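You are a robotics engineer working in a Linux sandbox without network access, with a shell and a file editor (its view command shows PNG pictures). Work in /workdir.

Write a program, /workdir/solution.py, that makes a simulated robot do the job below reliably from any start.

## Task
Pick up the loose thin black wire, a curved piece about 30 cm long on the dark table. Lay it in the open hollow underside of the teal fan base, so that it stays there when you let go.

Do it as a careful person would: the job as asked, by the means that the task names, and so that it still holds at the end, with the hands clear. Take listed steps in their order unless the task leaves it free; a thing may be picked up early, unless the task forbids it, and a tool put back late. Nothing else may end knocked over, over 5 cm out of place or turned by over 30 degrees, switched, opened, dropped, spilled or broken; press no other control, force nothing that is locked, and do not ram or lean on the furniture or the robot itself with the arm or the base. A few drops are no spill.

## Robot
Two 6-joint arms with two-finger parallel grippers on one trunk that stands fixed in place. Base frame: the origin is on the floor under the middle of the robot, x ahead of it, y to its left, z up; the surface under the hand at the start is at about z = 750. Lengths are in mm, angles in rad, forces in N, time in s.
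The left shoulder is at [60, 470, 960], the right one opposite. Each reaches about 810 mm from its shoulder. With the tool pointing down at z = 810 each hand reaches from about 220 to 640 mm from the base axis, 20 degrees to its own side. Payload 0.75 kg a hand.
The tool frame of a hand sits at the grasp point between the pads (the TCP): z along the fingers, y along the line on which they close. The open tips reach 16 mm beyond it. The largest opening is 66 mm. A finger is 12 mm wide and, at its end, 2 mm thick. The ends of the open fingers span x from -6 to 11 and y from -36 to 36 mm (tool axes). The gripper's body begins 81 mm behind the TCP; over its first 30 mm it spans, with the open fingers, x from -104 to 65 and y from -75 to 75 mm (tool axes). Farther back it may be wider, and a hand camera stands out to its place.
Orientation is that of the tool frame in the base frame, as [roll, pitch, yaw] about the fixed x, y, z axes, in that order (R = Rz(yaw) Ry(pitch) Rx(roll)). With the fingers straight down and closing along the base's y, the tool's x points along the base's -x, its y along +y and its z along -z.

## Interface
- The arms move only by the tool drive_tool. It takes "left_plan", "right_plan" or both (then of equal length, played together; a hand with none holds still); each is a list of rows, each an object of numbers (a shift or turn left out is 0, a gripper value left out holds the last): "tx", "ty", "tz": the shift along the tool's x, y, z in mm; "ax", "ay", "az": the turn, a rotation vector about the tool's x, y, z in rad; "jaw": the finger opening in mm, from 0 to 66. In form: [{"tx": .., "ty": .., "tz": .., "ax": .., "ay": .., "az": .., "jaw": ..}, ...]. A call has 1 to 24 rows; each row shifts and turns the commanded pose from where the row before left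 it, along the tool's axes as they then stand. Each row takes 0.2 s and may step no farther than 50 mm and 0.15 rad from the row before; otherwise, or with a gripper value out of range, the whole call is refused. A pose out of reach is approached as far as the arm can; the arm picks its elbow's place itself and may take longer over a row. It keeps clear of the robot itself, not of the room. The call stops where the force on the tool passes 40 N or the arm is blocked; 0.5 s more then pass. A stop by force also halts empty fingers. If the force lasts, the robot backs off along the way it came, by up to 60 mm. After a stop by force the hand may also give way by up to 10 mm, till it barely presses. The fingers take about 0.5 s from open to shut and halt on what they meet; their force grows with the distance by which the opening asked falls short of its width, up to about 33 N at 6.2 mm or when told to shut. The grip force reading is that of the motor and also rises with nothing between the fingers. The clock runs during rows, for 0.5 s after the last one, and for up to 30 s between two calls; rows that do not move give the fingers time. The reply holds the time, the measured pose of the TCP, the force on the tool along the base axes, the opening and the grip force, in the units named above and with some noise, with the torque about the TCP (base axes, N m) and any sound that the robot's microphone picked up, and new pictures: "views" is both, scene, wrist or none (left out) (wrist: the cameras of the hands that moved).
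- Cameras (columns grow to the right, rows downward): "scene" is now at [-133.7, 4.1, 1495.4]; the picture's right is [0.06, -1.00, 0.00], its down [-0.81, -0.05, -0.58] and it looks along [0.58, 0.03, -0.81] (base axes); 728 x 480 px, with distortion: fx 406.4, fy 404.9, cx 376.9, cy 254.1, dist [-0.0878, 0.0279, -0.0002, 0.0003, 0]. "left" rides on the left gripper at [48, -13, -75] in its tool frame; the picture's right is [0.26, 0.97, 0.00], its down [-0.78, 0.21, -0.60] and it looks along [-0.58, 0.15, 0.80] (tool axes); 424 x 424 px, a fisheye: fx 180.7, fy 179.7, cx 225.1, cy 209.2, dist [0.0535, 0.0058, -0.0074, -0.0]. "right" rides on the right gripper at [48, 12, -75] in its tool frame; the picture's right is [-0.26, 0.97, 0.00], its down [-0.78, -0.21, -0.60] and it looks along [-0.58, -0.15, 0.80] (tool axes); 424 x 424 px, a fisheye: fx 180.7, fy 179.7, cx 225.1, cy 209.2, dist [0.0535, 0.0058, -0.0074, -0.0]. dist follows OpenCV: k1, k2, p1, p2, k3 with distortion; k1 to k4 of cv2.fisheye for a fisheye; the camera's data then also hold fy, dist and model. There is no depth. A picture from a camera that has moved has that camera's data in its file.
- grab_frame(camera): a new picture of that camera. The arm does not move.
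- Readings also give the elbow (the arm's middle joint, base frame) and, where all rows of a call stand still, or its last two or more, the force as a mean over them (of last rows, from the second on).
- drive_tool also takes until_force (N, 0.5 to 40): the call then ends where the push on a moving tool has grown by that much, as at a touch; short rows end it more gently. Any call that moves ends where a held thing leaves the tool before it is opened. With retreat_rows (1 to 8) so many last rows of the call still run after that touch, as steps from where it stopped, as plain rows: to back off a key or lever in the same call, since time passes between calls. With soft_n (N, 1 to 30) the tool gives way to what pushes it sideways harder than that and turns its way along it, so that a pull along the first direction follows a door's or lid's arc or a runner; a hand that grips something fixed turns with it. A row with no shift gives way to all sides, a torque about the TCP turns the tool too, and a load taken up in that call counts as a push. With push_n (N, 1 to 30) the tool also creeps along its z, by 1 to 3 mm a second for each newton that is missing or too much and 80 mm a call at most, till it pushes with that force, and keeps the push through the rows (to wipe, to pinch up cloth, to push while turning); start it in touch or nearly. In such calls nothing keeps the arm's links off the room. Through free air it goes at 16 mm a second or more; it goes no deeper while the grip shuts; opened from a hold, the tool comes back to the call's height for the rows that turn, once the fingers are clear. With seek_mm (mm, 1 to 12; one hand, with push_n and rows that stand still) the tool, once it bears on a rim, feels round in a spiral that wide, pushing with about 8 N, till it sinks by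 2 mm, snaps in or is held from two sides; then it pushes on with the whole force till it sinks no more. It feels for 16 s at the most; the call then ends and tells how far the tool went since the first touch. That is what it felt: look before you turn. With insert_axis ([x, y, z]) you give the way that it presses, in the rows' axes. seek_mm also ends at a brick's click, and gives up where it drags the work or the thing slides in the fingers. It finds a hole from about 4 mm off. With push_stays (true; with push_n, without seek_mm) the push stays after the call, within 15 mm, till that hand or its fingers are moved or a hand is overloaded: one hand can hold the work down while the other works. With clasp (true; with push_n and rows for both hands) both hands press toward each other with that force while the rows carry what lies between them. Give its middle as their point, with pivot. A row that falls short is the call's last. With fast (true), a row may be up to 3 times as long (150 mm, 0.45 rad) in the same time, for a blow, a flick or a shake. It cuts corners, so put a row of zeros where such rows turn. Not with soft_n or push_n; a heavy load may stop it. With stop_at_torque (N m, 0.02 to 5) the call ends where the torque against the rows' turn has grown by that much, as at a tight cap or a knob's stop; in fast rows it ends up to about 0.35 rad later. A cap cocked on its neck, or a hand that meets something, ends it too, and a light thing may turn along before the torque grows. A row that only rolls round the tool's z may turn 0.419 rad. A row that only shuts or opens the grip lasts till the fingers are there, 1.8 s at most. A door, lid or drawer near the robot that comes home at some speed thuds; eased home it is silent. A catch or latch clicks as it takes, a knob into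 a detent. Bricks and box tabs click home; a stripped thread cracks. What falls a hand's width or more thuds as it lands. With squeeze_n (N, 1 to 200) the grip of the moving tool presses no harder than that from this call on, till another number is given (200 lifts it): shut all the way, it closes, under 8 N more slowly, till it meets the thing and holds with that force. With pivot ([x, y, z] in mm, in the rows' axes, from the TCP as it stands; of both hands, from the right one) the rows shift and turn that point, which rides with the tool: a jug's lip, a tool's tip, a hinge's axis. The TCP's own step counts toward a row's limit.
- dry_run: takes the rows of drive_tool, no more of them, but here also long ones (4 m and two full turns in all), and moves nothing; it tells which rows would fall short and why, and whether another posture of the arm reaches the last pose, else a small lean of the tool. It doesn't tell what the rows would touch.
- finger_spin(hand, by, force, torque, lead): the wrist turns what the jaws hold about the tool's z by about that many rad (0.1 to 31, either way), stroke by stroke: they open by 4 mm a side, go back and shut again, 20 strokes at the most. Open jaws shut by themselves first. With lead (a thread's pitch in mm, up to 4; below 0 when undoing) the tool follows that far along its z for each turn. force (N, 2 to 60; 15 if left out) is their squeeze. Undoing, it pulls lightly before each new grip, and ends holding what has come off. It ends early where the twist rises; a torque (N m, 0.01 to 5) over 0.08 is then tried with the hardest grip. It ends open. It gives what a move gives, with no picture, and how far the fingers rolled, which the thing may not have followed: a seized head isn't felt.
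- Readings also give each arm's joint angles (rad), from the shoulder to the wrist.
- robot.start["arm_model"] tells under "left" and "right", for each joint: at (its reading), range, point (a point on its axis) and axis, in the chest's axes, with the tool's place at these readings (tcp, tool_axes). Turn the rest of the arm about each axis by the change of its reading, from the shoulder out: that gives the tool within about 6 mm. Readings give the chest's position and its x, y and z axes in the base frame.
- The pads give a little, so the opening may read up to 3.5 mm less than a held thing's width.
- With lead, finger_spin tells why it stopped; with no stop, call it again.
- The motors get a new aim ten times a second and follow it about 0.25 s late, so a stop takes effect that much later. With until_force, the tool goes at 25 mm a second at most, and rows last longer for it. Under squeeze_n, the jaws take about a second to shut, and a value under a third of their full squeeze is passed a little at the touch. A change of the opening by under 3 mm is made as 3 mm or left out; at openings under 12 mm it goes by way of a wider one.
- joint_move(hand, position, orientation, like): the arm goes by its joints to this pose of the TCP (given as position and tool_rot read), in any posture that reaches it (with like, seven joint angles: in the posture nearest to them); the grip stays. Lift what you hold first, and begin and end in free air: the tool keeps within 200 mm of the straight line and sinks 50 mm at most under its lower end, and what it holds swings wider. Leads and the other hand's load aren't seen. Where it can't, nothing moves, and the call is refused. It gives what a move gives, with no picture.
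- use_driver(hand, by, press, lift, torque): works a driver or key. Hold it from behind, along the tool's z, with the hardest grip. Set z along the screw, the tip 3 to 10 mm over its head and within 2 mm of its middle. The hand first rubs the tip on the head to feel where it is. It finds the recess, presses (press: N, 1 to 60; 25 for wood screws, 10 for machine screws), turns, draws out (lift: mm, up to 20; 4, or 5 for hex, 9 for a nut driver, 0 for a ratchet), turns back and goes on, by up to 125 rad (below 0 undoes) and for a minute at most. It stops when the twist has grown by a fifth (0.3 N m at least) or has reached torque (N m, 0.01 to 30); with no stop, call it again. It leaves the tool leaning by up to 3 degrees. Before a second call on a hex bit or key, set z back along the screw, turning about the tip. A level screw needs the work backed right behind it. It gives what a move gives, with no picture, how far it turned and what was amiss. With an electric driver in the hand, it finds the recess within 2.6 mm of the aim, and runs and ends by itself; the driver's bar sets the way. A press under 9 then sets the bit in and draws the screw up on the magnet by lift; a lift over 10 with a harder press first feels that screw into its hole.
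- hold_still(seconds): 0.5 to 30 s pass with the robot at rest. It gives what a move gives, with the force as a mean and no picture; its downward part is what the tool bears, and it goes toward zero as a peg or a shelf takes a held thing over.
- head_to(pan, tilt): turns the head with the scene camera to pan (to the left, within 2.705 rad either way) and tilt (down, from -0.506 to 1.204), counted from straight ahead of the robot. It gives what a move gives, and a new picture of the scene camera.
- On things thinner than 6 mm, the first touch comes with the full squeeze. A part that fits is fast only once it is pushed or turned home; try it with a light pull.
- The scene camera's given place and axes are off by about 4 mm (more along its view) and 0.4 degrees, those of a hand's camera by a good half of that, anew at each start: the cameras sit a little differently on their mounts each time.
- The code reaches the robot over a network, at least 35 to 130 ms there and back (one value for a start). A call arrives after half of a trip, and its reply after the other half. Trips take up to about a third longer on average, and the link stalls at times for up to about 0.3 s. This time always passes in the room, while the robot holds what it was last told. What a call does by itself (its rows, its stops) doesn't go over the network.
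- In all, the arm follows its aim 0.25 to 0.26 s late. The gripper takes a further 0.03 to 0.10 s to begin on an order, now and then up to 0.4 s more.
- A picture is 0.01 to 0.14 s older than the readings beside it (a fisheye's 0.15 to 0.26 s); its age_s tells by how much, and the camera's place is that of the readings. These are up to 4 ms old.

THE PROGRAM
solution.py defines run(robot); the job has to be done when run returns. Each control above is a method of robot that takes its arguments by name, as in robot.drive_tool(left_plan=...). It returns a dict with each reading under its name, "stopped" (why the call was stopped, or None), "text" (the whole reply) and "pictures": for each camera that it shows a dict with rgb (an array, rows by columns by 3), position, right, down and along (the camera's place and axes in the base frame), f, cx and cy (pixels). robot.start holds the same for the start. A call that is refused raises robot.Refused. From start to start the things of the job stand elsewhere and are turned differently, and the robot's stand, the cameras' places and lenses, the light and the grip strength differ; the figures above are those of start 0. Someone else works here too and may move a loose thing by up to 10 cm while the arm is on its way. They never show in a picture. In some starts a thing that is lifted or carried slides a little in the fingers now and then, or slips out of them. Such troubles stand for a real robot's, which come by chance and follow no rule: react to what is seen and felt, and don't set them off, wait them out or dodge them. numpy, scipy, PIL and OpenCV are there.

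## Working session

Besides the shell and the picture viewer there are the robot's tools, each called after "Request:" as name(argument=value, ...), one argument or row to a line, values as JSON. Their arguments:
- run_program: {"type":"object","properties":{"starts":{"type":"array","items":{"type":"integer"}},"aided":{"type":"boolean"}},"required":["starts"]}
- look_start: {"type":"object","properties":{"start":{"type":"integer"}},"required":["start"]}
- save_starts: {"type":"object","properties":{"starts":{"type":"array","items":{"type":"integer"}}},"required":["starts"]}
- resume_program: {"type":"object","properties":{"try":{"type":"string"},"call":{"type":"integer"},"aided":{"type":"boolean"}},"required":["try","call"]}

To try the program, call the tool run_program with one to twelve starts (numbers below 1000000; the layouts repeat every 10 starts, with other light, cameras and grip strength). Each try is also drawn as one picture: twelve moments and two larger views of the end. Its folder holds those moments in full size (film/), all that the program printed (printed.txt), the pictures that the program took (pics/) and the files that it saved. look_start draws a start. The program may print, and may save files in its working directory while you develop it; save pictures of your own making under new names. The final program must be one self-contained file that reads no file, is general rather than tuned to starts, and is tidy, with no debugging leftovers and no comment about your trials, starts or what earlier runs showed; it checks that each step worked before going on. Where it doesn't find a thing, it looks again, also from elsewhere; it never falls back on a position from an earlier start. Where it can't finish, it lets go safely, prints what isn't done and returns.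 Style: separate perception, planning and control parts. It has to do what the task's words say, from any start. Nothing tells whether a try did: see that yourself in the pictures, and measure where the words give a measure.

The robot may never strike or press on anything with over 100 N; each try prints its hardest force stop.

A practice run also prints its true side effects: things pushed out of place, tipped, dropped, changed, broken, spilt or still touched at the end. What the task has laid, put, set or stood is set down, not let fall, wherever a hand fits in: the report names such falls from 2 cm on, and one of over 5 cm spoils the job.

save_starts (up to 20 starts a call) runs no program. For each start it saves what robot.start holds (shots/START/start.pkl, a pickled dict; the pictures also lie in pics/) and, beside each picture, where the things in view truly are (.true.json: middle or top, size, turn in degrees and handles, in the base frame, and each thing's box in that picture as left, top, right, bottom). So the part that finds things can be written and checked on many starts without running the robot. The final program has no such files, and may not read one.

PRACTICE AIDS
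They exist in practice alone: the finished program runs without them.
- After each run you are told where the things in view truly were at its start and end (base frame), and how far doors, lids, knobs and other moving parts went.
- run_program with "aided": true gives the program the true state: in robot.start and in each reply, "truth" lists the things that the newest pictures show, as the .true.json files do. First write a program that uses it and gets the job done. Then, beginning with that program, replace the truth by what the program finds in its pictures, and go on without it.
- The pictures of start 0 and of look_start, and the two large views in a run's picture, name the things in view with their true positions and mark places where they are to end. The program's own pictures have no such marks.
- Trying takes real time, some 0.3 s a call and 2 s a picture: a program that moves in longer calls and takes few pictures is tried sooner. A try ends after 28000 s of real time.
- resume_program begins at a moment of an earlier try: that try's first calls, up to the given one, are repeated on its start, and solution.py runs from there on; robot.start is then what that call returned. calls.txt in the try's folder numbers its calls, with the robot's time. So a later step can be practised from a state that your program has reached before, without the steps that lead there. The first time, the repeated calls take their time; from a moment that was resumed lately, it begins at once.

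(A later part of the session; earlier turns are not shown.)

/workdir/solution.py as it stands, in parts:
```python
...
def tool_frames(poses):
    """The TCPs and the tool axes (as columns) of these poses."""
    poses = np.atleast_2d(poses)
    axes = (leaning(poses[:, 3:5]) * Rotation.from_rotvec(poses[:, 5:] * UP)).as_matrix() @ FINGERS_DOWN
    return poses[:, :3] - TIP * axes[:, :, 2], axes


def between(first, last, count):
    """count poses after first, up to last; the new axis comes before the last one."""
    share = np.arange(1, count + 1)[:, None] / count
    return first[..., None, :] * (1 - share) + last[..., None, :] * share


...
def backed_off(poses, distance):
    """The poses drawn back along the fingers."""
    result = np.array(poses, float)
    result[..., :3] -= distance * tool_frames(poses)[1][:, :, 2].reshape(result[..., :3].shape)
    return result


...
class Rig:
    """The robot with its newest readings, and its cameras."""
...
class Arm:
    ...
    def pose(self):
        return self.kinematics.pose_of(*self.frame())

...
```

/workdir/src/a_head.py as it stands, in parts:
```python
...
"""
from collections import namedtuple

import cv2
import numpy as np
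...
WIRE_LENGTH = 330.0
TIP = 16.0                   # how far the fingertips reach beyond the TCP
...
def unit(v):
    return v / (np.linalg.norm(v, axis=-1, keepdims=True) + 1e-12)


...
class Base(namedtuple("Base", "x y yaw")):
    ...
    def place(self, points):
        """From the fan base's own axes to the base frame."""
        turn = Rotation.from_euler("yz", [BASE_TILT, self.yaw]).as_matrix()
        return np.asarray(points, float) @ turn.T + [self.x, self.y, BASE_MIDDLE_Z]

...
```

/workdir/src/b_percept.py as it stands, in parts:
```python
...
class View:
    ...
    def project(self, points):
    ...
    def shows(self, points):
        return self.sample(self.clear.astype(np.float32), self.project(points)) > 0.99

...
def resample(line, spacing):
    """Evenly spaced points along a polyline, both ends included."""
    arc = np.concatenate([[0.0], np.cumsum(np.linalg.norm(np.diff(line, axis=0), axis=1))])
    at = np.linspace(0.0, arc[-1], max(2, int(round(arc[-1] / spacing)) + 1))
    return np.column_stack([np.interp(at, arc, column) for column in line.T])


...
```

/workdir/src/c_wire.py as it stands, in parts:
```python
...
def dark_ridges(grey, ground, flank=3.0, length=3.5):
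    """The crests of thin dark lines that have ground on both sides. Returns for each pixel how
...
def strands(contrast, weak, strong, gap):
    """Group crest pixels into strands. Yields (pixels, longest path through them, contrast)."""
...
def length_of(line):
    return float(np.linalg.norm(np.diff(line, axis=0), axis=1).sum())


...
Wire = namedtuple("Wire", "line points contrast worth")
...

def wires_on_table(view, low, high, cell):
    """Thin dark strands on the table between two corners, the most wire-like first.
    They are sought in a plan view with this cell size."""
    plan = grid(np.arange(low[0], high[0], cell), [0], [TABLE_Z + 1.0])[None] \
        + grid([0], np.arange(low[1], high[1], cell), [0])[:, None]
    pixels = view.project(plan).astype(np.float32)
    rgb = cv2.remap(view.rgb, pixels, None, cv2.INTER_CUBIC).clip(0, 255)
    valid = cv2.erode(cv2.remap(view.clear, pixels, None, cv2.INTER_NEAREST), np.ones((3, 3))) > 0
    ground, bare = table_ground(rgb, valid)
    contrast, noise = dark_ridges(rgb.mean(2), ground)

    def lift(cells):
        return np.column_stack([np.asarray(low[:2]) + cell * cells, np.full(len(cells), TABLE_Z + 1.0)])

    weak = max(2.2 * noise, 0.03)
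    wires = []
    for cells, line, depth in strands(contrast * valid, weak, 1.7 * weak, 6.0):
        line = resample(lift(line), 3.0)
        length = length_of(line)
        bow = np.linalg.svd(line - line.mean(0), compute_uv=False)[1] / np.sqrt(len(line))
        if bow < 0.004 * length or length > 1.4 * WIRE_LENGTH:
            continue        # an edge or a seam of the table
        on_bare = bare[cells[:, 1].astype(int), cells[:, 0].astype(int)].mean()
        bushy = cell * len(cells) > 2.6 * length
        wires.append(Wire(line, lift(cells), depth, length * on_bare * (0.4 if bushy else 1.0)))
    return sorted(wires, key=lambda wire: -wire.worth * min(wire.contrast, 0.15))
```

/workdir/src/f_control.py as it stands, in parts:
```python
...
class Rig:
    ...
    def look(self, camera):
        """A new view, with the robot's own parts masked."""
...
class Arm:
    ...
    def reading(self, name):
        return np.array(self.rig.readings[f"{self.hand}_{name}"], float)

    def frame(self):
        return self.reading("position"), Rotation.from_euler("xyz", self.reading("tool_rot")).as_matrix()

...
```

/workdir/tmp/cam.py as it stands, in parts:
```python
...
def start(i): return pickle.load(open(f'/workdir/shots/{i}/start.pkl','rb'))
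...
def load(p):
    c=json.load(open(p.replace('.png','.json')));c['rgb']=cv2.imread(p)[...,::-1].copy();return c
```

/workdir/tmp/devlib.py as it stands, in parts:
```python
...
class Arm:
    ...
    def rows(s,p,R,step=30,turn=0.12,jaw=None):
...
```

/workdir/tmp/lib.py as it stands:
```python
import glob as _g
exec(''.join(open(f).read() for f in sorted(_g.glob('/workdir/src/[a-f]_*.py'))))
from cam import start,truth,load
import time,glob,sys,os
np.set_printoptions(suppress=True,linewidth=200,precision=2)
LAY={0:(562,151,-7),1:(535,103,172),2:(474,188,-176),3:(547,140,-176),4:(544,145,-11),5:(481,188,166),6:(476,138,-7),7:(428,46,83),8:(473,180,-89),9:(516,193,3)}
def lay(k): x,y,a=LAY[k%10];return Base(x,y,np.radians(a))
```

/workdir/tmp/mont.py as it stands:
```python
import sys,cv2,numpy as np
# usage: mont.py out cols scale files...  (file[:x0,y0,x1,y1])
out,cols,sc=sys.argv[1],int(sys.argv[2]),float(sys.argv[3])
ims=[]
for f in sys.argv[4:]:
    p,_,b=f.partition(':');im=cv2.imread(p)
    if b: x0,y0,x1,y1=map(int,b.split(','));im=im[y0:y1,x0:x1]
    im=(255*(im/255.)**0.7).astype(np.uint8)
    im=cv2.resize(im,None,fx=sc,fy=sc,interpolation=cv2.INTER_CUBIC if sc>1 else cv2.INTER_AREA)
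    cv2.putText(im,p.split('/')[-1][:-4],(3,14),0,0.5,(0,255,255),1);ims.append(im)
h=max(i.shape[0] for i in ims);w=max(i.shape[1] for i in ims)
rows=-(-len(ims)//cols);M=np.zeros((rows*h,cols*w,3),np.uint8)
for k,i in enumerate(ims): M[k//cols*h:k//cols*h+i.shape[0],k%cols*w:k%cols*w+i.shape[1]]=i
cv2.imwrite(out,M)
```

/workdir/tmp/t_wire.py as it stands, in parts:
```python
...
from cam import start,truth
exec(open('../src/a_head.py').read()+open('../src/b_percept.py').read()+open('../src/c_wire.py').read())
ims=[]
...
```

```bash
cd /workdir && R=runs/010_start9; python3 tmp/mont.py tmp/m1.png 4 1.0 $(ls $R/pics/*_left.png | tail -6) $(ls $R/pics/*_scene.png | tail -1):200,0,624,424 ; R=runs/010_start6; python3 tmp/mont.py tmp/m2.png 4 1.0 $(ls $R/pics/*_left.png | tail -6)  $(ls $R/pics/*_scene.png | tail -1):200,0,624,424; python3 -c "
import cv2,numpy as np
cv2.imwrite('tmp/m1.png',np.vstack([cv2.imread('tmp/m1.png'),cv2.imread('tmp/m2.png')]))"; grep -E "TRUE look (8|9|10|11)|OFFSET|GRASP|WIRES" runs/010_start9/printed.txt runs/010_start6/printed.txt -h | cut -c1-170; echo; grep -v "TRUE" runs/010_start4/printed.txt | head -30 | cut -c1-330
```

```text
WIRES 1 ['140/140/0.15', '63/63/0.15', '43/43/0.08', '43/29/0.09']
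WIRES 2 ['176/158/0.19', '67/52/0.27', '20/20/0.06', '14/14/0.06']
WIRES 3 ['134/134/0.19', '40/40/0.22', '52/52/0.07', '49/20/0.06']
WIRES 4 ['102/102/0.23', '61/24/0.06', '13/13/0.10', '25/20/0.06']
GRASP [291.95 403.14 750.     0.     0.     0.88]
WIRES 5 ['141/139/0.26', '5/0/0.11']
WIRES 6 ['123/115/0.33', '11/11/0.04', '9/6/0.04']
TRUE look 8 left [279.0, 368.0, 946.0] local [-228, 187, 196] [[-204, 138, 55], [-197, 236, 321], [-206, 228, 321], [-215, 148, 60]] 322.0 base [516.0, 193.0, 785.0] 3.0
TRUE look 9 scene [280.0, 368.0, 946.0] local [-227, 187, 196] [[-201, 140, 55], [-197, 236, 321], [-206, 228, 321], [-213, 151, 61]] 322.0 base [516.0, 193.0, 785.0] 3.0
TRUE look 10 left [490.0, 224.0, 876.0] local [-24, 32, 126] [[69, -7, 229], [-53, 61, 63], [-48, 6, 1], [69, -7, 229]] 229.0 base [516.0, 193.0, 785.0] 3.0
OFFSET (array([-4.4, -2.1, -2.1]), array([-2.7,  3.6,  4.5]))
TRUE look 11 left [510.0, 210.0, 867.0] local [-5, 17, 117] [[102, -5, 76], [-62, 29, 120], [-62, 29, 126], [102, -5, 76]] 179.0 base [516.0, 193.0, 785.0] 3.0
WIRES 1 ['167/167/0.15', '72/72/0.11', '34/34/0.06', '38/27/0.07']
WIRES 2 ['176/147/0.16', '141/141/0.15', '138/138/0.07', '17/17/0.05']
WIRES 3 ['245/215/0.14', '47/16/0.24', '36/36/0.04', '20/20/0.05']
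WIRES 4 ['331/302/0.14', '70/26/0.13', '18/18/0.05', '12/12/0.05']
GRASP [237.31 186.31 750.     0.     0.    -2.22]
WIRES 5 ['105/98/0.11', '29/28/0.14', '46/44/0.08', '7/7/0.05']
WIRES 6 ['83/83/0.11', '91/86/0.10', '27/22/0.05', '27/6/0.05']
TRUE look 8 left [228.0, 208.0, 996.0] local [-255, 39, 246] [[-233, 73, 196], [-239, 70, 219], [-251, -2, 160], [-242, -13, 154]] 323.0 base [476.0, 138.0, 785.0] -7.0
TRUE look 9 scene [230.0, 206.0, 996.0] local [-252, 38, 246] [[-231, 71, 196], [-239, 68, 225], [-238, -15, 156], [-238, -15, 156]] 323.0 base [476.0, 138.0, 785.0] -7.0
TRUE look 10 left [526.0, 140.0, 905.0] local [49, 8, 155] [[85, 40, 64], [85, 40, 64], [22, 15, 103], [31, 7, 183]] 234.0 base [476.0, 138.0, 785.0] -7.0
OFFSET (array([ 0.6, 10.8,  3.7]), array([-2.5,  1. ,  0.7]))
TRUE look 11 left [527.0, 118.0, 796.0] local [53, -14, 46] [[83, -38, 25], [70, 44, 38], [-34, -18, 17], [66, -53, 42]] 72.0 base [476.0, 138.0, 785.0] -7.0

  t=3.4 r n=13 [357.17, -494.99, 1056.3, 0.0, -0.02, 0.0] F=[-9.9, 1.1, -10.0] w=66.0 g=0.0  
WIRES 1 ['135/135/0.14', '60/60/0.15', '19/19/0.08', '90/10/0.15']
PLAN Base(x=np.float64(530.9577801808546), y=np.float64(144.2928605101668), yaw=np.float64(-0.20044680117078312)) [ 23.3   0.  108.8]
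  t=10.9 l n=8 [308.04, 282.03, 1007.44, -0.3, 0.23, -0.65] F=[10.8, -7.5, 5.0] w=66.0 g=0.1  
  t=12.7 l n=6 [309.28, 278.06, 888.42, -0.34, 0.25, -0.66] F=[2.1, 0.0, 7.7] w=66.0 g=0.1  
WIRES 2 ['228/200/0.19', '100/100/0.22', '67/67/0.07', '35/35/0.06']
  t=14.6 l n=5 [265.76, 184.25, 998.38, -0.22, 0.32, -0.67] F=[-3.6, 6.9, -6.9] w=66.0 g=0.0  
  t=16.2 l n=5 [267.16, 176.96, 892.77, -0.24, 0.34, -0.66] F=[1.3, -0.7, 6.9] w=66.0 g=0.0  
WIRES 3 ['302/270/0.19', '86/24/0.14', '58/58/0.05', '48/19/0.06']
GRASP [230.62 226.55 750.     0.     0.    -2.21]
  t=20.4 l n=16 [228.38, 228.12, 854.9, 0.0, -0.0, -2.2] F=[-6.7, 10.5, -0.3] w=34.0 g=0.0  
  t=21.8 l n=4 [232.87, 222.55, 809.1, -0.0, 0.0, -2.22] F=[1.1, -1.5, 6.7] w=34.0 g=0.0  
  t=22.6 l n=1 [230.43, 225.88, 804.2, -0.0, 0.0, -2.21] F=[1.8, -2.7, 7.0] w=34.0 g=0.2  
WIRES 4 ['105/100/0.16', '89/83/0.11', '15/15/0.05', '12/12/0.05']
SERVO [-5.6  2.4] 0.16
  t=24.1 l n=3 [226.43, 229.05, 776.9, 0.0, 0.0, -2.21] F=[3.9, -2.4, 7.6] w=34.0 g=0.0  ["left hand out of reach, approached as far as the arm can: row 3 (row 3: the arm would meet the robot's body; short by 9.0 mm and 0.0 rad)"]
  t=24.9 l n=1 [226.21, 229.07, 775.2, 0.01, 0.0, -2.21] F=[2.1, -2.2, 7.1] w=34.0 g=0.0  ["left hand out of reach, approached as far as the arm can: row 1 (row 1: the arm would meet the robot's body; short by 8.0 mm and 0.0 rad)"]
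  t=25.7 l n=1 [226.12, 229.28, 775.0, 0.01, 0.0, -2.21] F=[2.0, -1.8, 6.5] w=34.0 g=0.1  ["left hand out of reach, approached as far as the arm can: row 1 (row 1: the arm would meet the robot's body; short by 7.0 mm and 0.0 rad)"]
  t=26.5 l n=1 [225.9, 229.51, 774.9, 0.01, -0.0, -2.21] F=[0.8, -2.1, 5.3] w=34.0 g=0.1  ["left hand out of reach, approached as far as the arm can: row 1 (row 1: the arm would meet the robot's body; short by 7.0 mm and 0.0 rad)"]
  t=27.3 l n=1 [225.7, 229.51, 774.7, 0.01, -0.0, -2.21] F=[0.4, -1.2, 5.0] w=34.0 g=0.0  ["left hand out of reach, approached as far as the arm can: row 1 (row 1: the arm would meet the robot's body; short by 7.0 mm and 0.0 rad)"]
WIRES 5 ['101/94/0.17', '66/66/0.17', '27/25/0.05', '19/17/0.05']
SERVO [-2.4 -1.7] 0.64
  t=28.3 l n=2 [225.6, 229.61, 774.5, 0.01, -0.0, -2.21] F=[-0.1, -0.6, 6.2] w=34.0 g=0.1  ["left hand out of reach, approached as far as the arm can: row 1 (row 1: the arm would meet the robot's body; short by 7.0 mm and 0.0 rad)"]
  t=29.1 l n=2 [225.5, 229.81, 774.4, 0.01, -0.0, -2.21] F=[0.8, -0.2, 4.4] w=34.0 g=0.0  ["left hand out of reach, approached as far as the arm can: row 1 (row 1: the arm would meet the robot's body; short by 7.0 mm and 0.0 rad)"]
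  t=29.9 l n=2 [225.5, 229.91, 774.3, 0.01, -0.0, -2.21] F=[0.2, -0.7, 4.8] w=34.0 g=0.1  ["left hand out of reach, approached as far as the arm can: row 1 (row 1: the arm would meet the robot's body; short by 7.0 mm and 0.0 rad)"]
  t=30.8 l n=2 [225.39, 230.02, 774.2, 0.01, -0.0, -2.21] F=[-0.3, -0.4, 5.2] w=34.0 g=0.0  ["left hand out of reach, approached as far as the arm can: row 1 (row 1: the arm would meet the robot's body; short by 6.0 mm and 0.0 rad)"]
  t=31.6 l n=2 [225.59, 230.42, 774.3, 0.01, -0.0, -2.21] F=[0.1, 0.3, 4.4] w=34.0 g=0.1  ["left hand out of reach, approached as far as the arm can: row 1 (row 1: the arm would meet the robot's body; short by 6.0 mm and 0.0 rad)"]
  t=32.6 l n=8 [225.49, 230.52, 774.1, 0.01, -0.0, -2.21] F=[0.2, 0.2, 3.8] w=34.0 g=0.1  ["left hand out of reach, approached as far as the arm can: row 2 (row 2: the arm would meet the robot's body; short by 3.0 mm and 0.0 rad)"]
  t=34.4 l n=5 [225.89, 230.49, 770.4, 0.0, -0.01, -2.2] F=[0.2, 0.7, 7.5] w=0.0 g=25.4  
  t=36.0 l n=5 [220.68, 238.15, 807.61, 0.02, -0.03, -2.2] F=[0.6, 1.0, -11.6] w=0.0 g=25.7  
```

View /workdir/tmp/m1.png

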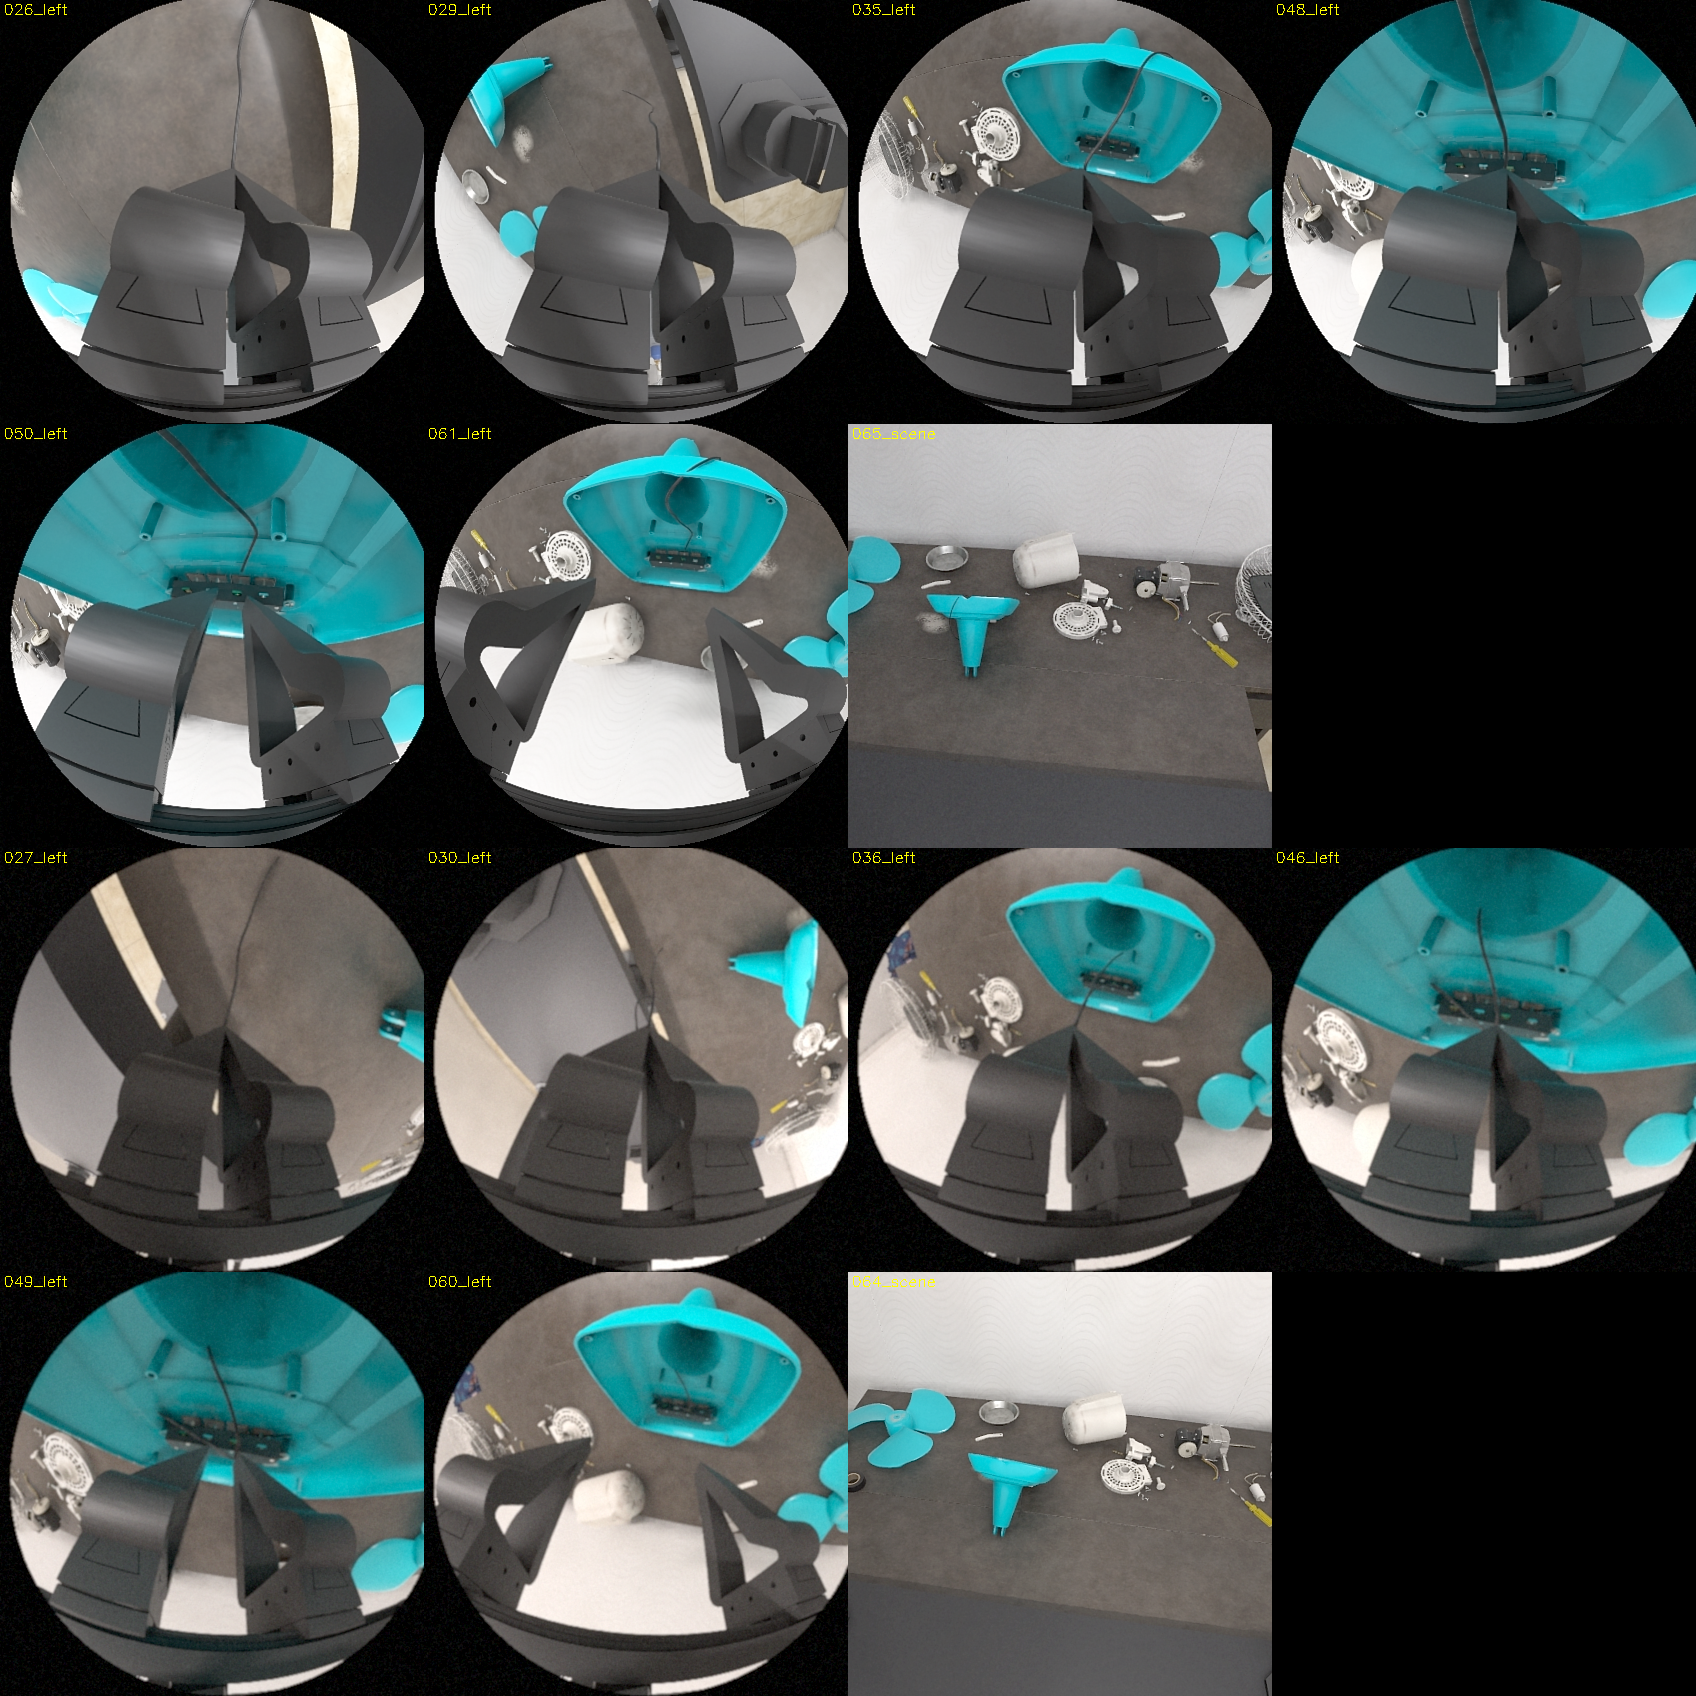

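```bash
cd /workdir && python3 - <<'E'
import pickle
r,p,t=pickle.load(open('runs/010_start6/look13.pkl','rb'))
for x in t:
    if x['name'] in('black wire','fan base') or 'key' in x['name'] or 'switch' in x['name']: print(x)
E
R=runs/010_start9; python3 tmp/mont.py tmp/m1.png 4 1.0 $R/dbg01.png:100,56,524,480 $R/dbg0[2-4].png runs/010_start6/dbg01.png:100,56,524,480 runs/010_start6/dbg0[2-4].png
```

```text
{'name': 'black wire', 'centre': [524.0, 116.0, 794.0], 'corners': [[555.0, 95.0, 774.0], [551.0, 174.0, 788.0], [447.0, 112.0, 751.0], [538.0, 77.0, 790.0]], 'top_z': 822.0}
{'name': 'fan base', 'centre': [476.0, 138.0, 785.0], 'size': [238.0, 190.0, 175.0], 'yaw': -7.0, 'tilt': 44, 'foot_top_z': [640.0, 931.0]}
{'name': 'speed switch', 'centre': [562.0, 124.0, 789.0], 'size': [29.0, 105.0, 14.0], 'yaw': -7.0, 'tilt': 44, 'foot_top_z': [773.0, 804.0]}
{'name': 'low key', 'centre': [550.0, 135.0, 770.0], 'moves': 'slides', 'axis': [0.69, -0.08, 0.72], 'now': -0.0, 'shut_open': [0.0, 6.0]}
{'name': 'medium key', 'centre': [548.0, 116.0, 770.0], 'moves': 'slides', 'axis': [0.69, -0.08, 0.72], 'now': -0.0, 'shut_open': [0.0, 6.0]}
{'name': 'off key', 'centre': [552.0, 153.0, 770.0], 'moves': 'slides', 'axis': [0.69, -0.08, 0.72], 'now': -0.0, 'shut_open': [0.0, 6.0]}
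```

View /workdir/tmp/m1.png

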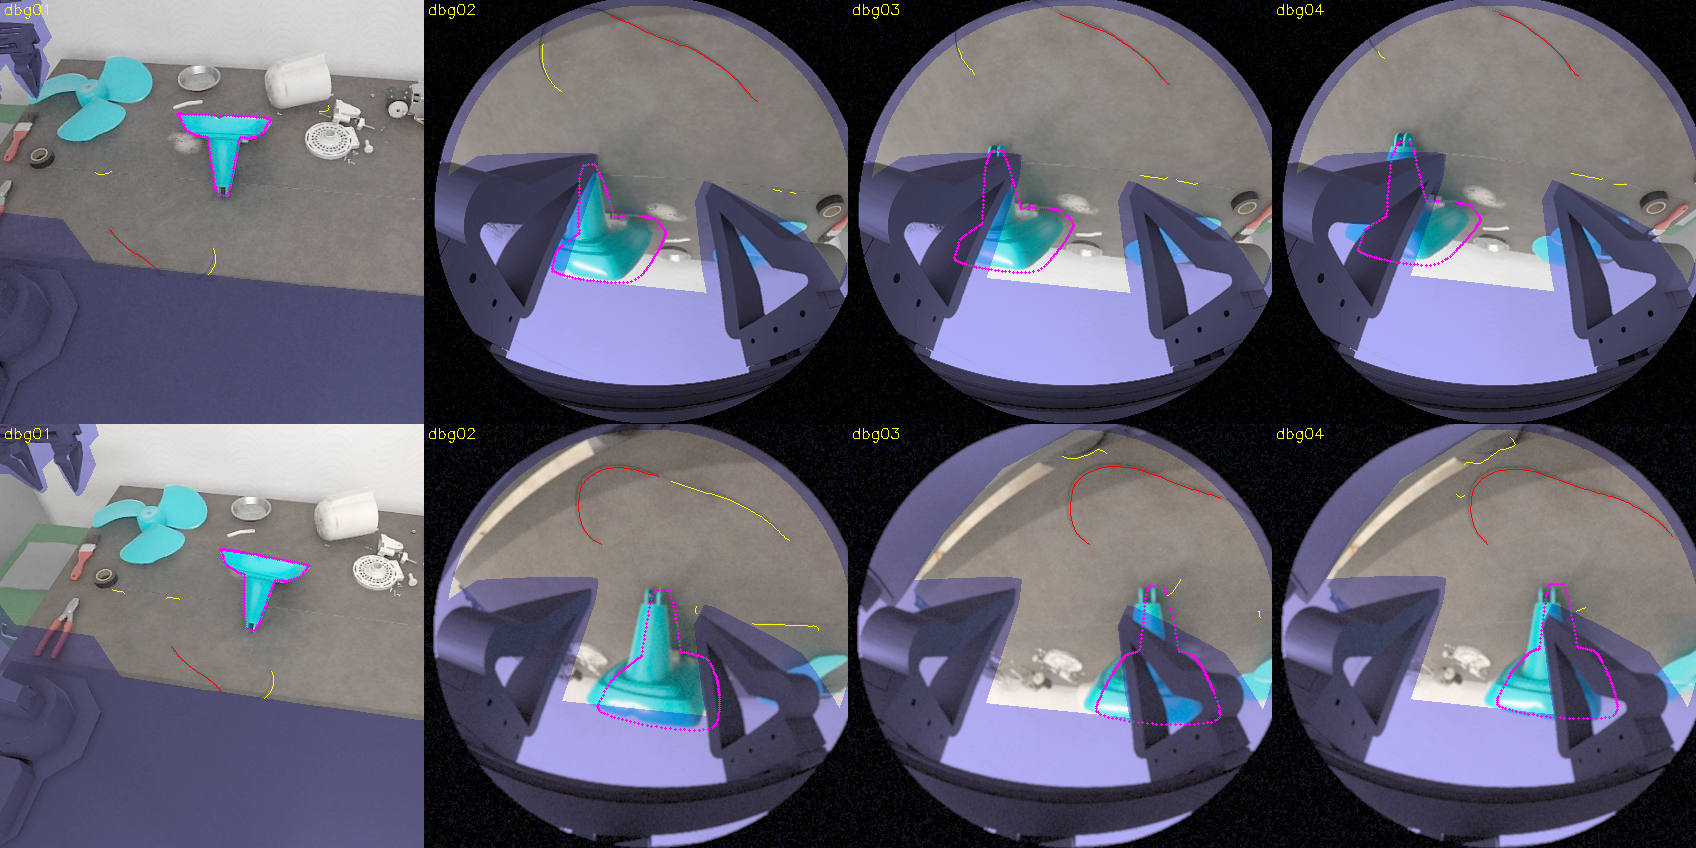

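```bash
cd /workdir && cat src/[a-f]_*.py > solution.py && cat >> solution.py <<'E'
def run(robot):
    rig=Rig(robot);arm=rig.arms['left']
    f=open('log.txt','w')
    first=True
    for yaw,lean in ((-2.2,0),(0.94,0),(-2.2,.12),(0.94,.12),(-2.2,.25),(0.94,.25),(-1.57,0),(0,0),(1.57,0)):
        out=[]
        for x in (200,210,220,230,240,255):
            goal=np.array([x,230,745,lean*np.cos(.94),lean*np.sin(.94),yaw])
            up=backed_off(goal,110.)
            P=np.vstack([arm.pose(),between(arm.pose(),up,6),between(up,goal,11)])
            tcps,axes=tool_frames(P);rows=[]
            for k in range(len(P)-1):
                shift=(tcps[k+1]-tcps[k])@axes[k];spin=Rotation.from_matrix(axes[k].T@axes[k+1]).as_rotvec()
                rows.append(dict(zip(("tx","ty","tz","ax","ay","az"),map(float,[*shift,*spin]))))
            r=robot.dry_run(left_plan=rows)
            if first: print(r.keys(),file=f);first=False
            print(yaw,lean,x,r['text'][:420].replace('\n',' | '),{k:v for k,v in r.items() if k not in('text','pictures') and not k.startswith(('left_','right_','chest','head'))},file=f)
    f.close()
E
```

```text
(no output)
```

Request:
run_program(
  starts=[4],
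  aided=true,
)

```text
start 4: the program ran to its end; ended at 6 s after 54 calls; force stops 0; side effects: none; picture: runs/011_start4/film.png
truly, at the start (base frame, mm): black wire middle [250.0, 233.0, 751.0]; fan base middle [544.0, 145.0, 785.0], turned -11.0 degrees; pliers middle [321.0, 642.0, 758.0], turned 0.0 degrees; insulating tape middle [490.0, 610.0, 759.0], turned -90.0 degrees; front cover middle [628.0, -94.0, 765.0], turned -74.0 degrees
truly, at the end (base frame, mm): black wire middle [250.0, 233.0, 751.0]; fan base middle [544.0, 145.0, 785.0], turned -11.0 degrees; pliers middle [321.0, 642.0, 758.0], turned 0.0 degrees; insulating tape middle [490.0, 610.0, 759.0], turned -90.0 degrees; front cover middle [628.0, -94.0, 765.0], turned -74.0 degrees
```

```bash
cd /workdir && head -3 runs/011_start4/log.txt | cut -c1-900; sed -n 6,7p runs/011_start4/log.txt | cut -c1-700; python3 - <<'E'
import re
for l in open('/workdir/runs/011_start4/log.txt').read().split('\n')[1:]:
    if l: print(' '.join(l.split()[:3]), re.findall(r'row (\d+)',l)[:1], re.findall(r'short by ([\d.]+)',l), end=' ;; ' if ' 255 ' not in l[:16] else '\n')
E
```

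```text
dict_keys(['stopped', 'text', 'left hand would fall short', 'truth', 'pictures'])
-2.2 0 200 left hand would fall short: row 9, 10, 11, 12, 13, 14, 15, 16, 17 (row 9: the arm would meet the robot's body; short by 10.0 mm and 0.0 rad; no clear posture reaches the last pose from here) {'stopped': None, 'left hand would fall short': "row 9, 10, 11, 12, 13, 14, 15, 16, 17 (row 9: the arm would meet the robot's body; short by 10.0 mm and 0.0 rad; no clear posture reaches the last pose from here)", 'truth': [{'name': 'black wire', 'centre': [250.0, 233.0, 751.0], 'corners': [[315.0, 371.0, 751.0], [315.0, 371.0, 751.0], [215.0, 155.0, 751.0], [293.0, 139.0, 751.0]], 'top_z': 752.0}, {'name': 'fan base', 'centre': [544.0, 145.0, 785.0], 'size': [238.0, 190.0, 175.0], 'yaw': -11.0, 'tilt': 44, 'foot_top_z': [640.0, 931.0]}, {'name': 'pliers', 'centre': [321.0, 642.0, 758.0], 'size': [173.0, 40.0, 16.0], 'yaw': 0.0, 'tilt': 1, 'foot_top_z': [748.0, 767.0], 'handles': [[281.0, 
-2.2 0 210 left hand would fall short: row 10, 11, 12, 13, 14, 15, 16, 17 (row 10: the arm would meet the robot's body; short by 5.0 mm and 0.0 rad; no clear posture reaches the last pose from here; it does with the tool turned by [-0.087, 0.524, 0.0] rad about the base axes) {'stopped': None, 'left hand would fall short': "row 10, 11, 12, 13, 14, 15, 16, 17 (row 10: the arm would meet the robot's body; short by 5.0 mm and 0.0 rad; no clear posture reaches the last pose from here; it does with the tool turned by [-0.087, 0.524, 0.0] rad about the base axes)", 'truth': [{'name': 'black wire', 'centre': [250.0, 233.0, 751.0], 'corners': [[315.0, 371.0, 751.0], [315.0, 371.0, 751.0], [215.0, 155.0, 751.0], [293.0, 139.0, 751.0]], 'top_z': 752.0}, {'name': 'fan base', 'centre': [544.0, 145.0, 785.0], 'size':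 [238.0, 190.0, 175.0], 'yaw': -11.0, 'tilt': 44, 'foot_top_z': [640.0, 931.0]}, {'na
-2.2 0 240 every row is in reach {'stopped': None, 'every row is in reach': '', 'truth': [{'name': 'black wire', 'centre': [250.0, 233.0, 751.0], 'corners': [[315.0, 371.0, 751.0], [315.0, 371.0, 751.0], [215.0, 155.0, 751.0], [293.0, 139.0, 751.0]], 'top_z': 752.0}, {'name': 'fan base', 'centre': [544.0, 145.0, 785.0], 'size': [238.0, 190.0, 175.0], 'yaw': -11.0, 'tilt': 44, 'foot_top_z': [640.0, 931.0]}, {'name': 'pliers', 'centre': [321.0, 642.0, 758.0], 'size': [173.0, 40.0, 16.0], 'yaw': 0.0, 'tilt': 1, 'foot_top_z': [748.0, 767.0], 'handles': [[281.0, 650.0, 757.0]]}, {'name': 'insulating tape', 'centre': [490.0, 610.0, 759.0], 'size': [62.0, 62.0, 19.0], 'yaw': -90.0, 'tilt': 0, 'foot
-2.2 0 255 every row is in reach {'stopped': None, 'every row is in reach': '', 'truth': [{'name': 'black wire', 'centre': [250.0, 233.0, 751.0], 'corners': [[315.0, 371.0, 751.0], [315.0, 371.0, 751.0], [215.0, 155.0, 751.0], [293.0, 139.0, 751.0]], 'top_z': 752.0}, {'name': 'fan base', 'centre': [544.0, 145.0, 785.0], 'size': [238.0, 190.0, 175.0], 'yaw': -11.0, 'tilt': 44, 'foot_top_z': [640.0, 931.0]}, {'name': 'pliers', 'centre': [321.0, 642.0, 758.0], 'size': [173.0, 40.0, 16.0], 'yaw': 0.0, 'tilt': 1, 'foot_top_z': [748.0, 767.0], 'handles': [[281.0, 650.0, 757.0]]}, {'name': 'insulating tape', 'centre': [490.0, 610.0, 759.0], 'size': [62.0, 62.0, 19.0], 'yaw': -90.0, 'tilt': 0, 'foot
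-2.2 0 200 ['9'] ['10.0', '10.0'] ;; -2.2 0 210 ['10'] ['5.0', '5.0'] ;; -2.2 0 220 ['12'] ['6.0', '6.0'] ;; -2.2 0 230 ['14'] ['10.0', '10.0'] ;; -2.2 0 240 [] [] ;; -2.2 0 255 [] []
0.94 0 200 ['9'] ['10.0', '10.0'] ;; 0.94 0 210 ['10'] ['11.0', '11.0'] ;; 0.94 0 220 ['12'] ['8.0', '8.0'] ;; 0.94 0 230 ['14'] ['8.0', '8.0'] ;; 0.94 0 240 [] [] ;; 0.94 0 255 [] []
-2.2 0.12 200 ['10'] ['13.0', '13.0'] ;; -2.2 0.12 210 ['12'] ['12.0', '12.0'] ;; -2.2 0.12 220 ['13'] ['5.0', '5.0'] ;; -2.2 0.12 230 ['16'] ['11.0', '11.0'] ;; -2.2 0.12 240 [] [] ;; -2.2 0.12 255 [] []
0.94 0.12 200 ['9'] ['10.0', '10.0'] ;; 0.94 0.12 210 ['11'] ['5.0', '5.0'] ;; 0.94 0.12 220 ['13'] ['4.0', '4.0'] ;; 0.94 0.12 230 ['15'] ['6.0', '6.0'] ;; 0.94 0.12 240 [] [] ;; 0.94 0.12 255 [] []
-2.2 0.25 200 ['11'] ['11.0', '11.0'] ;; -2.2 0.25 210 ['13'] ['11.0', '11.0'] ;; -2.2 0.25 220 ['15'] ['12.0', '12.0'] ;; -2.2 0.25 230 [] [] ;; -2.2 0.25 240 [] [] ;; -2.2 0.25 255 [] []
0.94 0.25 200 ['10'] ['4.0', '4.0'] ;; 0.94 0.25 210 ['13'] ['11.0', '11.0'] ;; 0.94 0.25 220 ['15'] ['11.0', '11.0'] ;; 0.94 0.25 230 [] [] ;; 0.94 0.25 240 [] [] ;; 0.94 0.25 255 [] []
-1.57 0 200 ['9'] ['10.0', '10.0'] ;; -1.57 0 210 ['9'] ['5.0', '5.0'] ;; -1.57 0 220 ['12'] ['10.0', '10.0'] ;; -1.57 0 230 ['14'] ['9.0', '9.0'] ;; -1.57 0 240 [] [] ;; -1.57 0 255 [] []
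0 0 200 ['15'] ['7.0', '7.0'] ;; 0 0 210 ['17'] ['4.0', '4.0'] ;; 0 0 220 ['17'] ['4.0', '4.0'] ;; 0 0 230 [] [] ;; 0 0 240 [] [] ;; 0 0 255 [] []
1.57 0 200 ['9'] ['10.0', '10.0'] ;; 1.57 0 210 ['9'] ['4.0', '4.0'] ;; 1.57 0 220 ['12'] ['9.0', '9.0'] ;; 1.57 0 230 ['14'] ['8.0', '8.0'] ;; 1.57 0 240 [] [] ;; 1.57 0 255 [] []
```

```bash
cd /workdir && cp -r src tmp/src_v1 && python3 - <<'E'
import re
s=open('src/c_wire.py').read()
a=s.index('def wires_on_table')
s=s[:a]+'''def heading_out(line):
    """The direction in which a line runs out at its last point."""
    return unit(line[-1] - line[max(len(line) - 6, 0)])


def joined(wires, gap):
    """Join strands that continue one another: a glint hides a short stretch of the wire."""
    wires = list(wires)
    while True:
        links = []
        for (i, first), (j, second) in combinations(enumerate(wires), 2):
            if max(first.contrast, second.contrast) > 2.2 * min(first.contrast, second.contrast):
                continue
            for a, b in product((first.line, first.line[::-1]), (second.line, second.line[::-1])):
                jump = b[-1] - a[-1]
                distance = np.linalg.norm(jump)
                in_line = min(heading_out(a) @ jump, -heading_out(b) @ jump) > 0.85 * distance - 2.0
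                if distance < gap and in_line and heading_out(a) @ heading_out(b) < -0.5:
                    links.append((distance, i, j, np.vstack([a, b[::-1]])))
        if not links:
            return wires
        _, i, j, line = min(links, key=lambda link: link[0])
        second, first = wires.pop(j), wires.pop(i)
        contrast = np.average([first.contrast, second.contrast], weights=[len(first.line), len(second.line)])
        wires.append(Wire(resample(line, 3.0), np.vstack([first.points, second.points]), contrast,
                          first.worth + second.worth))


'''+s[a:]
s=s.replace("return sorted(wires, key=lambda wire: -wire.worth * min(wire.contrast, 0.15))","return sorted(joined(wires, 32.0), key=lambda wire: -wire.worth * min(wire.contrast, 0.15))")
s+='''
def likely_course(view, wires):
    """Where the wire may run on the table: the best strand, the like strands near it, and their
    ends carried on where they pass out of view. None if no strand is like a wire."""
    if not wires or wires[0].worth < 45.0 or wires[0].contrast < 0.07:
        return None
    best = wires[0]
    lines = [wire.line for wire in wires if wire.worth > 30.0 and wire.contrast > 0.65 * best.contrast
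             and cKDTree(best.line).query(wire.line)[0].min() < 130.0]
    missing = np.clip(WIRE_LENGTH - sum(map(length_of, lines)), 0.0, 120.0)
    onward = [end[-1] + np.linspace(0.0, 0.6 * missing, 8)[:, None] * heading_out(end)
              for line in lines for end in (line, line[::-1])
              if not view.shows(end[-1:] + 15.0 * heading_out(end))[0]]
    return np.vstack(lines + onward)


def wire_shift(view, wire, place, cell):
    """How far a close view shows the traced wire from where it was taken to lie at this place.
    None if the view does not show that wire there."""
    reach = 85.0
    found = [near.points for near in wires_on_table(view, place - reach - 20.0, place + reach + 20.0, cell)
             if near.contrast > 0.4 * wire.contrast]
    distance = np.linalg.norm(wire.line - place, axis=1)
    expected = wire.line[(distance < reach) & view.shows(wire.line)]
    if not found or len(expected) < 10:
        return None
    found = np.vstack(found)
    tree, shift = cKDTree(found), np.zeros(3)
    distance = np.linalg.norm(expected - place, axis=1)
    for tolerance in (20.0, 14.0, 9.0, 6.0, 6.0):
        gap, index = tree.query(expected + shift)
        weight = (gap < tolerance) / (100.0 + distance ** 2)
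        if not weight.any():
            return None
        shift = np.average(found[index] - expected, axis=0, weights=weight)
    return shift if np.mean(gap < 4.0 + 0.06 * distance) > 0.6 else None


def hangs_from(view, pinch):
    """Whether a thin dark strand starts at the shut fingertips in the hand's own picture."""
    half = 48
    corner = np.round(view.project(pinch)).astype(int) - half
    window = np.s_[corner[1]:corner[1] + 2 * half, corner[0]:corner[0] + 2 * half]
    contrast, noise = dark_ridges(view.rgb[window].mean(2), np.ones((2 * half, 2 * half), bool), flank=4.0)
    weak = max(2.2 * noise, 0.04)
    for pixels, _, _ in strands(contrast * view.clear[window], weak, 1.7 * weak, 4.0):
        distance = np.linalg.norm(pixels - half, axis=1)
        if distance.min() < 15.0 and np.ptp(distance) > 14.0:
            return True
    return False

'''
open('src/c_wire.py','w').write(s)
s=open('src/a_head.py').read()
s=s.replace("from collections import namedtuple\n","from collections import namedtuple\nfrom itertools import combinations, product\n")
open('src/a_head.py','w').write(s)
E
cat > tmp/t4.py <<'E'
from lib import *
import pickle
class R: pass
def load_look(f):
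    rd,pics,truth=pickle.load(open(f,'rb'))
    s=start(0);s.update(rd);s['arm_model']=start(0)['arm_model']
    r=R();r.start=s;cam=list(pics)[0]
    r.grab_frame=lambda camera:dict(pictures=pics)
    rig=Rig(r);return rig,rig.look(cam),cam,truth
if __name__=='__main__':
  for d in sorted(glob.glob('/workdir/runs/009*')+glob.glob('/workdir/runs/010*')):
    out=[]
    for f in sorted(glob.glob(d+'/look*.pkl')):
        rig,v,cam,t=load_look(f)
        if cam!='left': continue
        arm=rig.arms['left'];w=arm.reading('width');p=arm.pose()
        if w<1:
            tcp,ax=arm.frame();out.append(f"{f[-6:-4]}:h{p[2]-750:.0f}:{int(hangs_from(v,tcp+ax@[6,0,TIP]))}")
        elif w>60 and p[2]<930:
            ws=wires_on_table(v,p[:2]-300,p[:2]+300,1.2);out.append(f"{f[-6:-4]}:L{length_of(ws[0].line):.0f}")
    print(d[-10:],out)
E
cd tmp; export OMP_NUM_THREADS=1 OPENBLAS_NUM_THREADS=1; python3 t4.py
```

```text
009_start0 ['02:L230', '03:L267', '04:L339', '07:h58:0', '08:h320:1', '10:h221:0', '11:h89:1']
009_start3 ['02:L336', '03:L342', '06:h55:1', '07:h320:1', '09:h222:1', '10:h73:1']
010_start1 ['02:L93', '03:L121', '04:L131', '07:h53:1', '08:h324:1', '10:h225:1', '11:h74:0']
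010_start2 ['02:L103', '03:L128', '04:L181', '07:h54:1', '08:h323:1', '10:h224:1', '11:h77:1']
010_start4 ['02:L346', '03:L298', '06:h58:0', '07:h321:1', '09:h224:0', '10:h89:0']
010_start5 ['02:L164', '03:L338', '04:L341', '07:h59:0', '08:h318:1', '10:h222:0', '11:h76:0']
010_start6 ['02:L331', '03:L248', '04:L331', '07:h57:0', '08:h321:1', '10:h230:1', '11:h69:0']
010_start7 ['02:L332', '05:h57:0', '06:h321:1', '08:h230:1', '09:h71:1']
010_start8 ['02:L344', '03:L234', '04:L267', '07:h61:0', '08:h320:1', '10:h221:1', '11:h73:0']
010_start9 ['02:L173', '03:L135', '04:L105', '07:h60:1', '08:h319:0', '10:h224:0', '11:h75:0']
```

```bash
cd /workdir && cat > tmp/t5.py <<'E'
from t4 import *
ims=[]
for d in sorted(glob.glob('/workdir/runs/009*')+glob.glob('/workdir/runs/010*')):
    row=[]
    for f in sorted(glob.glob(d+'/look*.pkl')):
        rig,v,cam,t=load_look(f)
        arm=rig.arms['left'];w=arm.reading('width')
        if cam=='left' and w<1:
            tcp,ax=arm.frame();c=np.round(v.project(tcp+ax@[6,0,TIP])).astype(int)
            im=(255*(v.rgb/255)**.6).astype(np.uint8)[c[1]-50:c[1]+14,c[0]-40:c[0]+40]
            im=cv2.resize(im,None,fx=2.1,fy=2.1,interpolation=cv2.INTER_CUBIC);cv2.circle(im,(85,106),2,(255,0,0),-1);row.append(im)
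    ims.append(np.vstack(row))
cv2.imwrite('/workdir/tmp/m2.png',np.hstack(ims)[...,::-1])
E
cd tmp; python3 t5.py; cd ..; python3 tmp/mont.py tmp/m1.png 4 0.9 runs/010_start1/dbg01.png:100,56,524,480 runs/010_start1/dbg0[2-4].png runs/010_start2/dbg01.png:100,56,524,480 runs/010_start2/dbg0[2-4].png; python3 -c "
import cv2,numpy as np
a,b=cv2.imread('tmp/m1.png'),cv2.imread('tmp/m2.png');a=cv2.copyMakeBorder(a,0,0,0,b.shape[1]-a.shape[1],0)
cv2.imwrite('tmp/m1.png',np.vstack([a,b]))"
```

```text
(no output)
```

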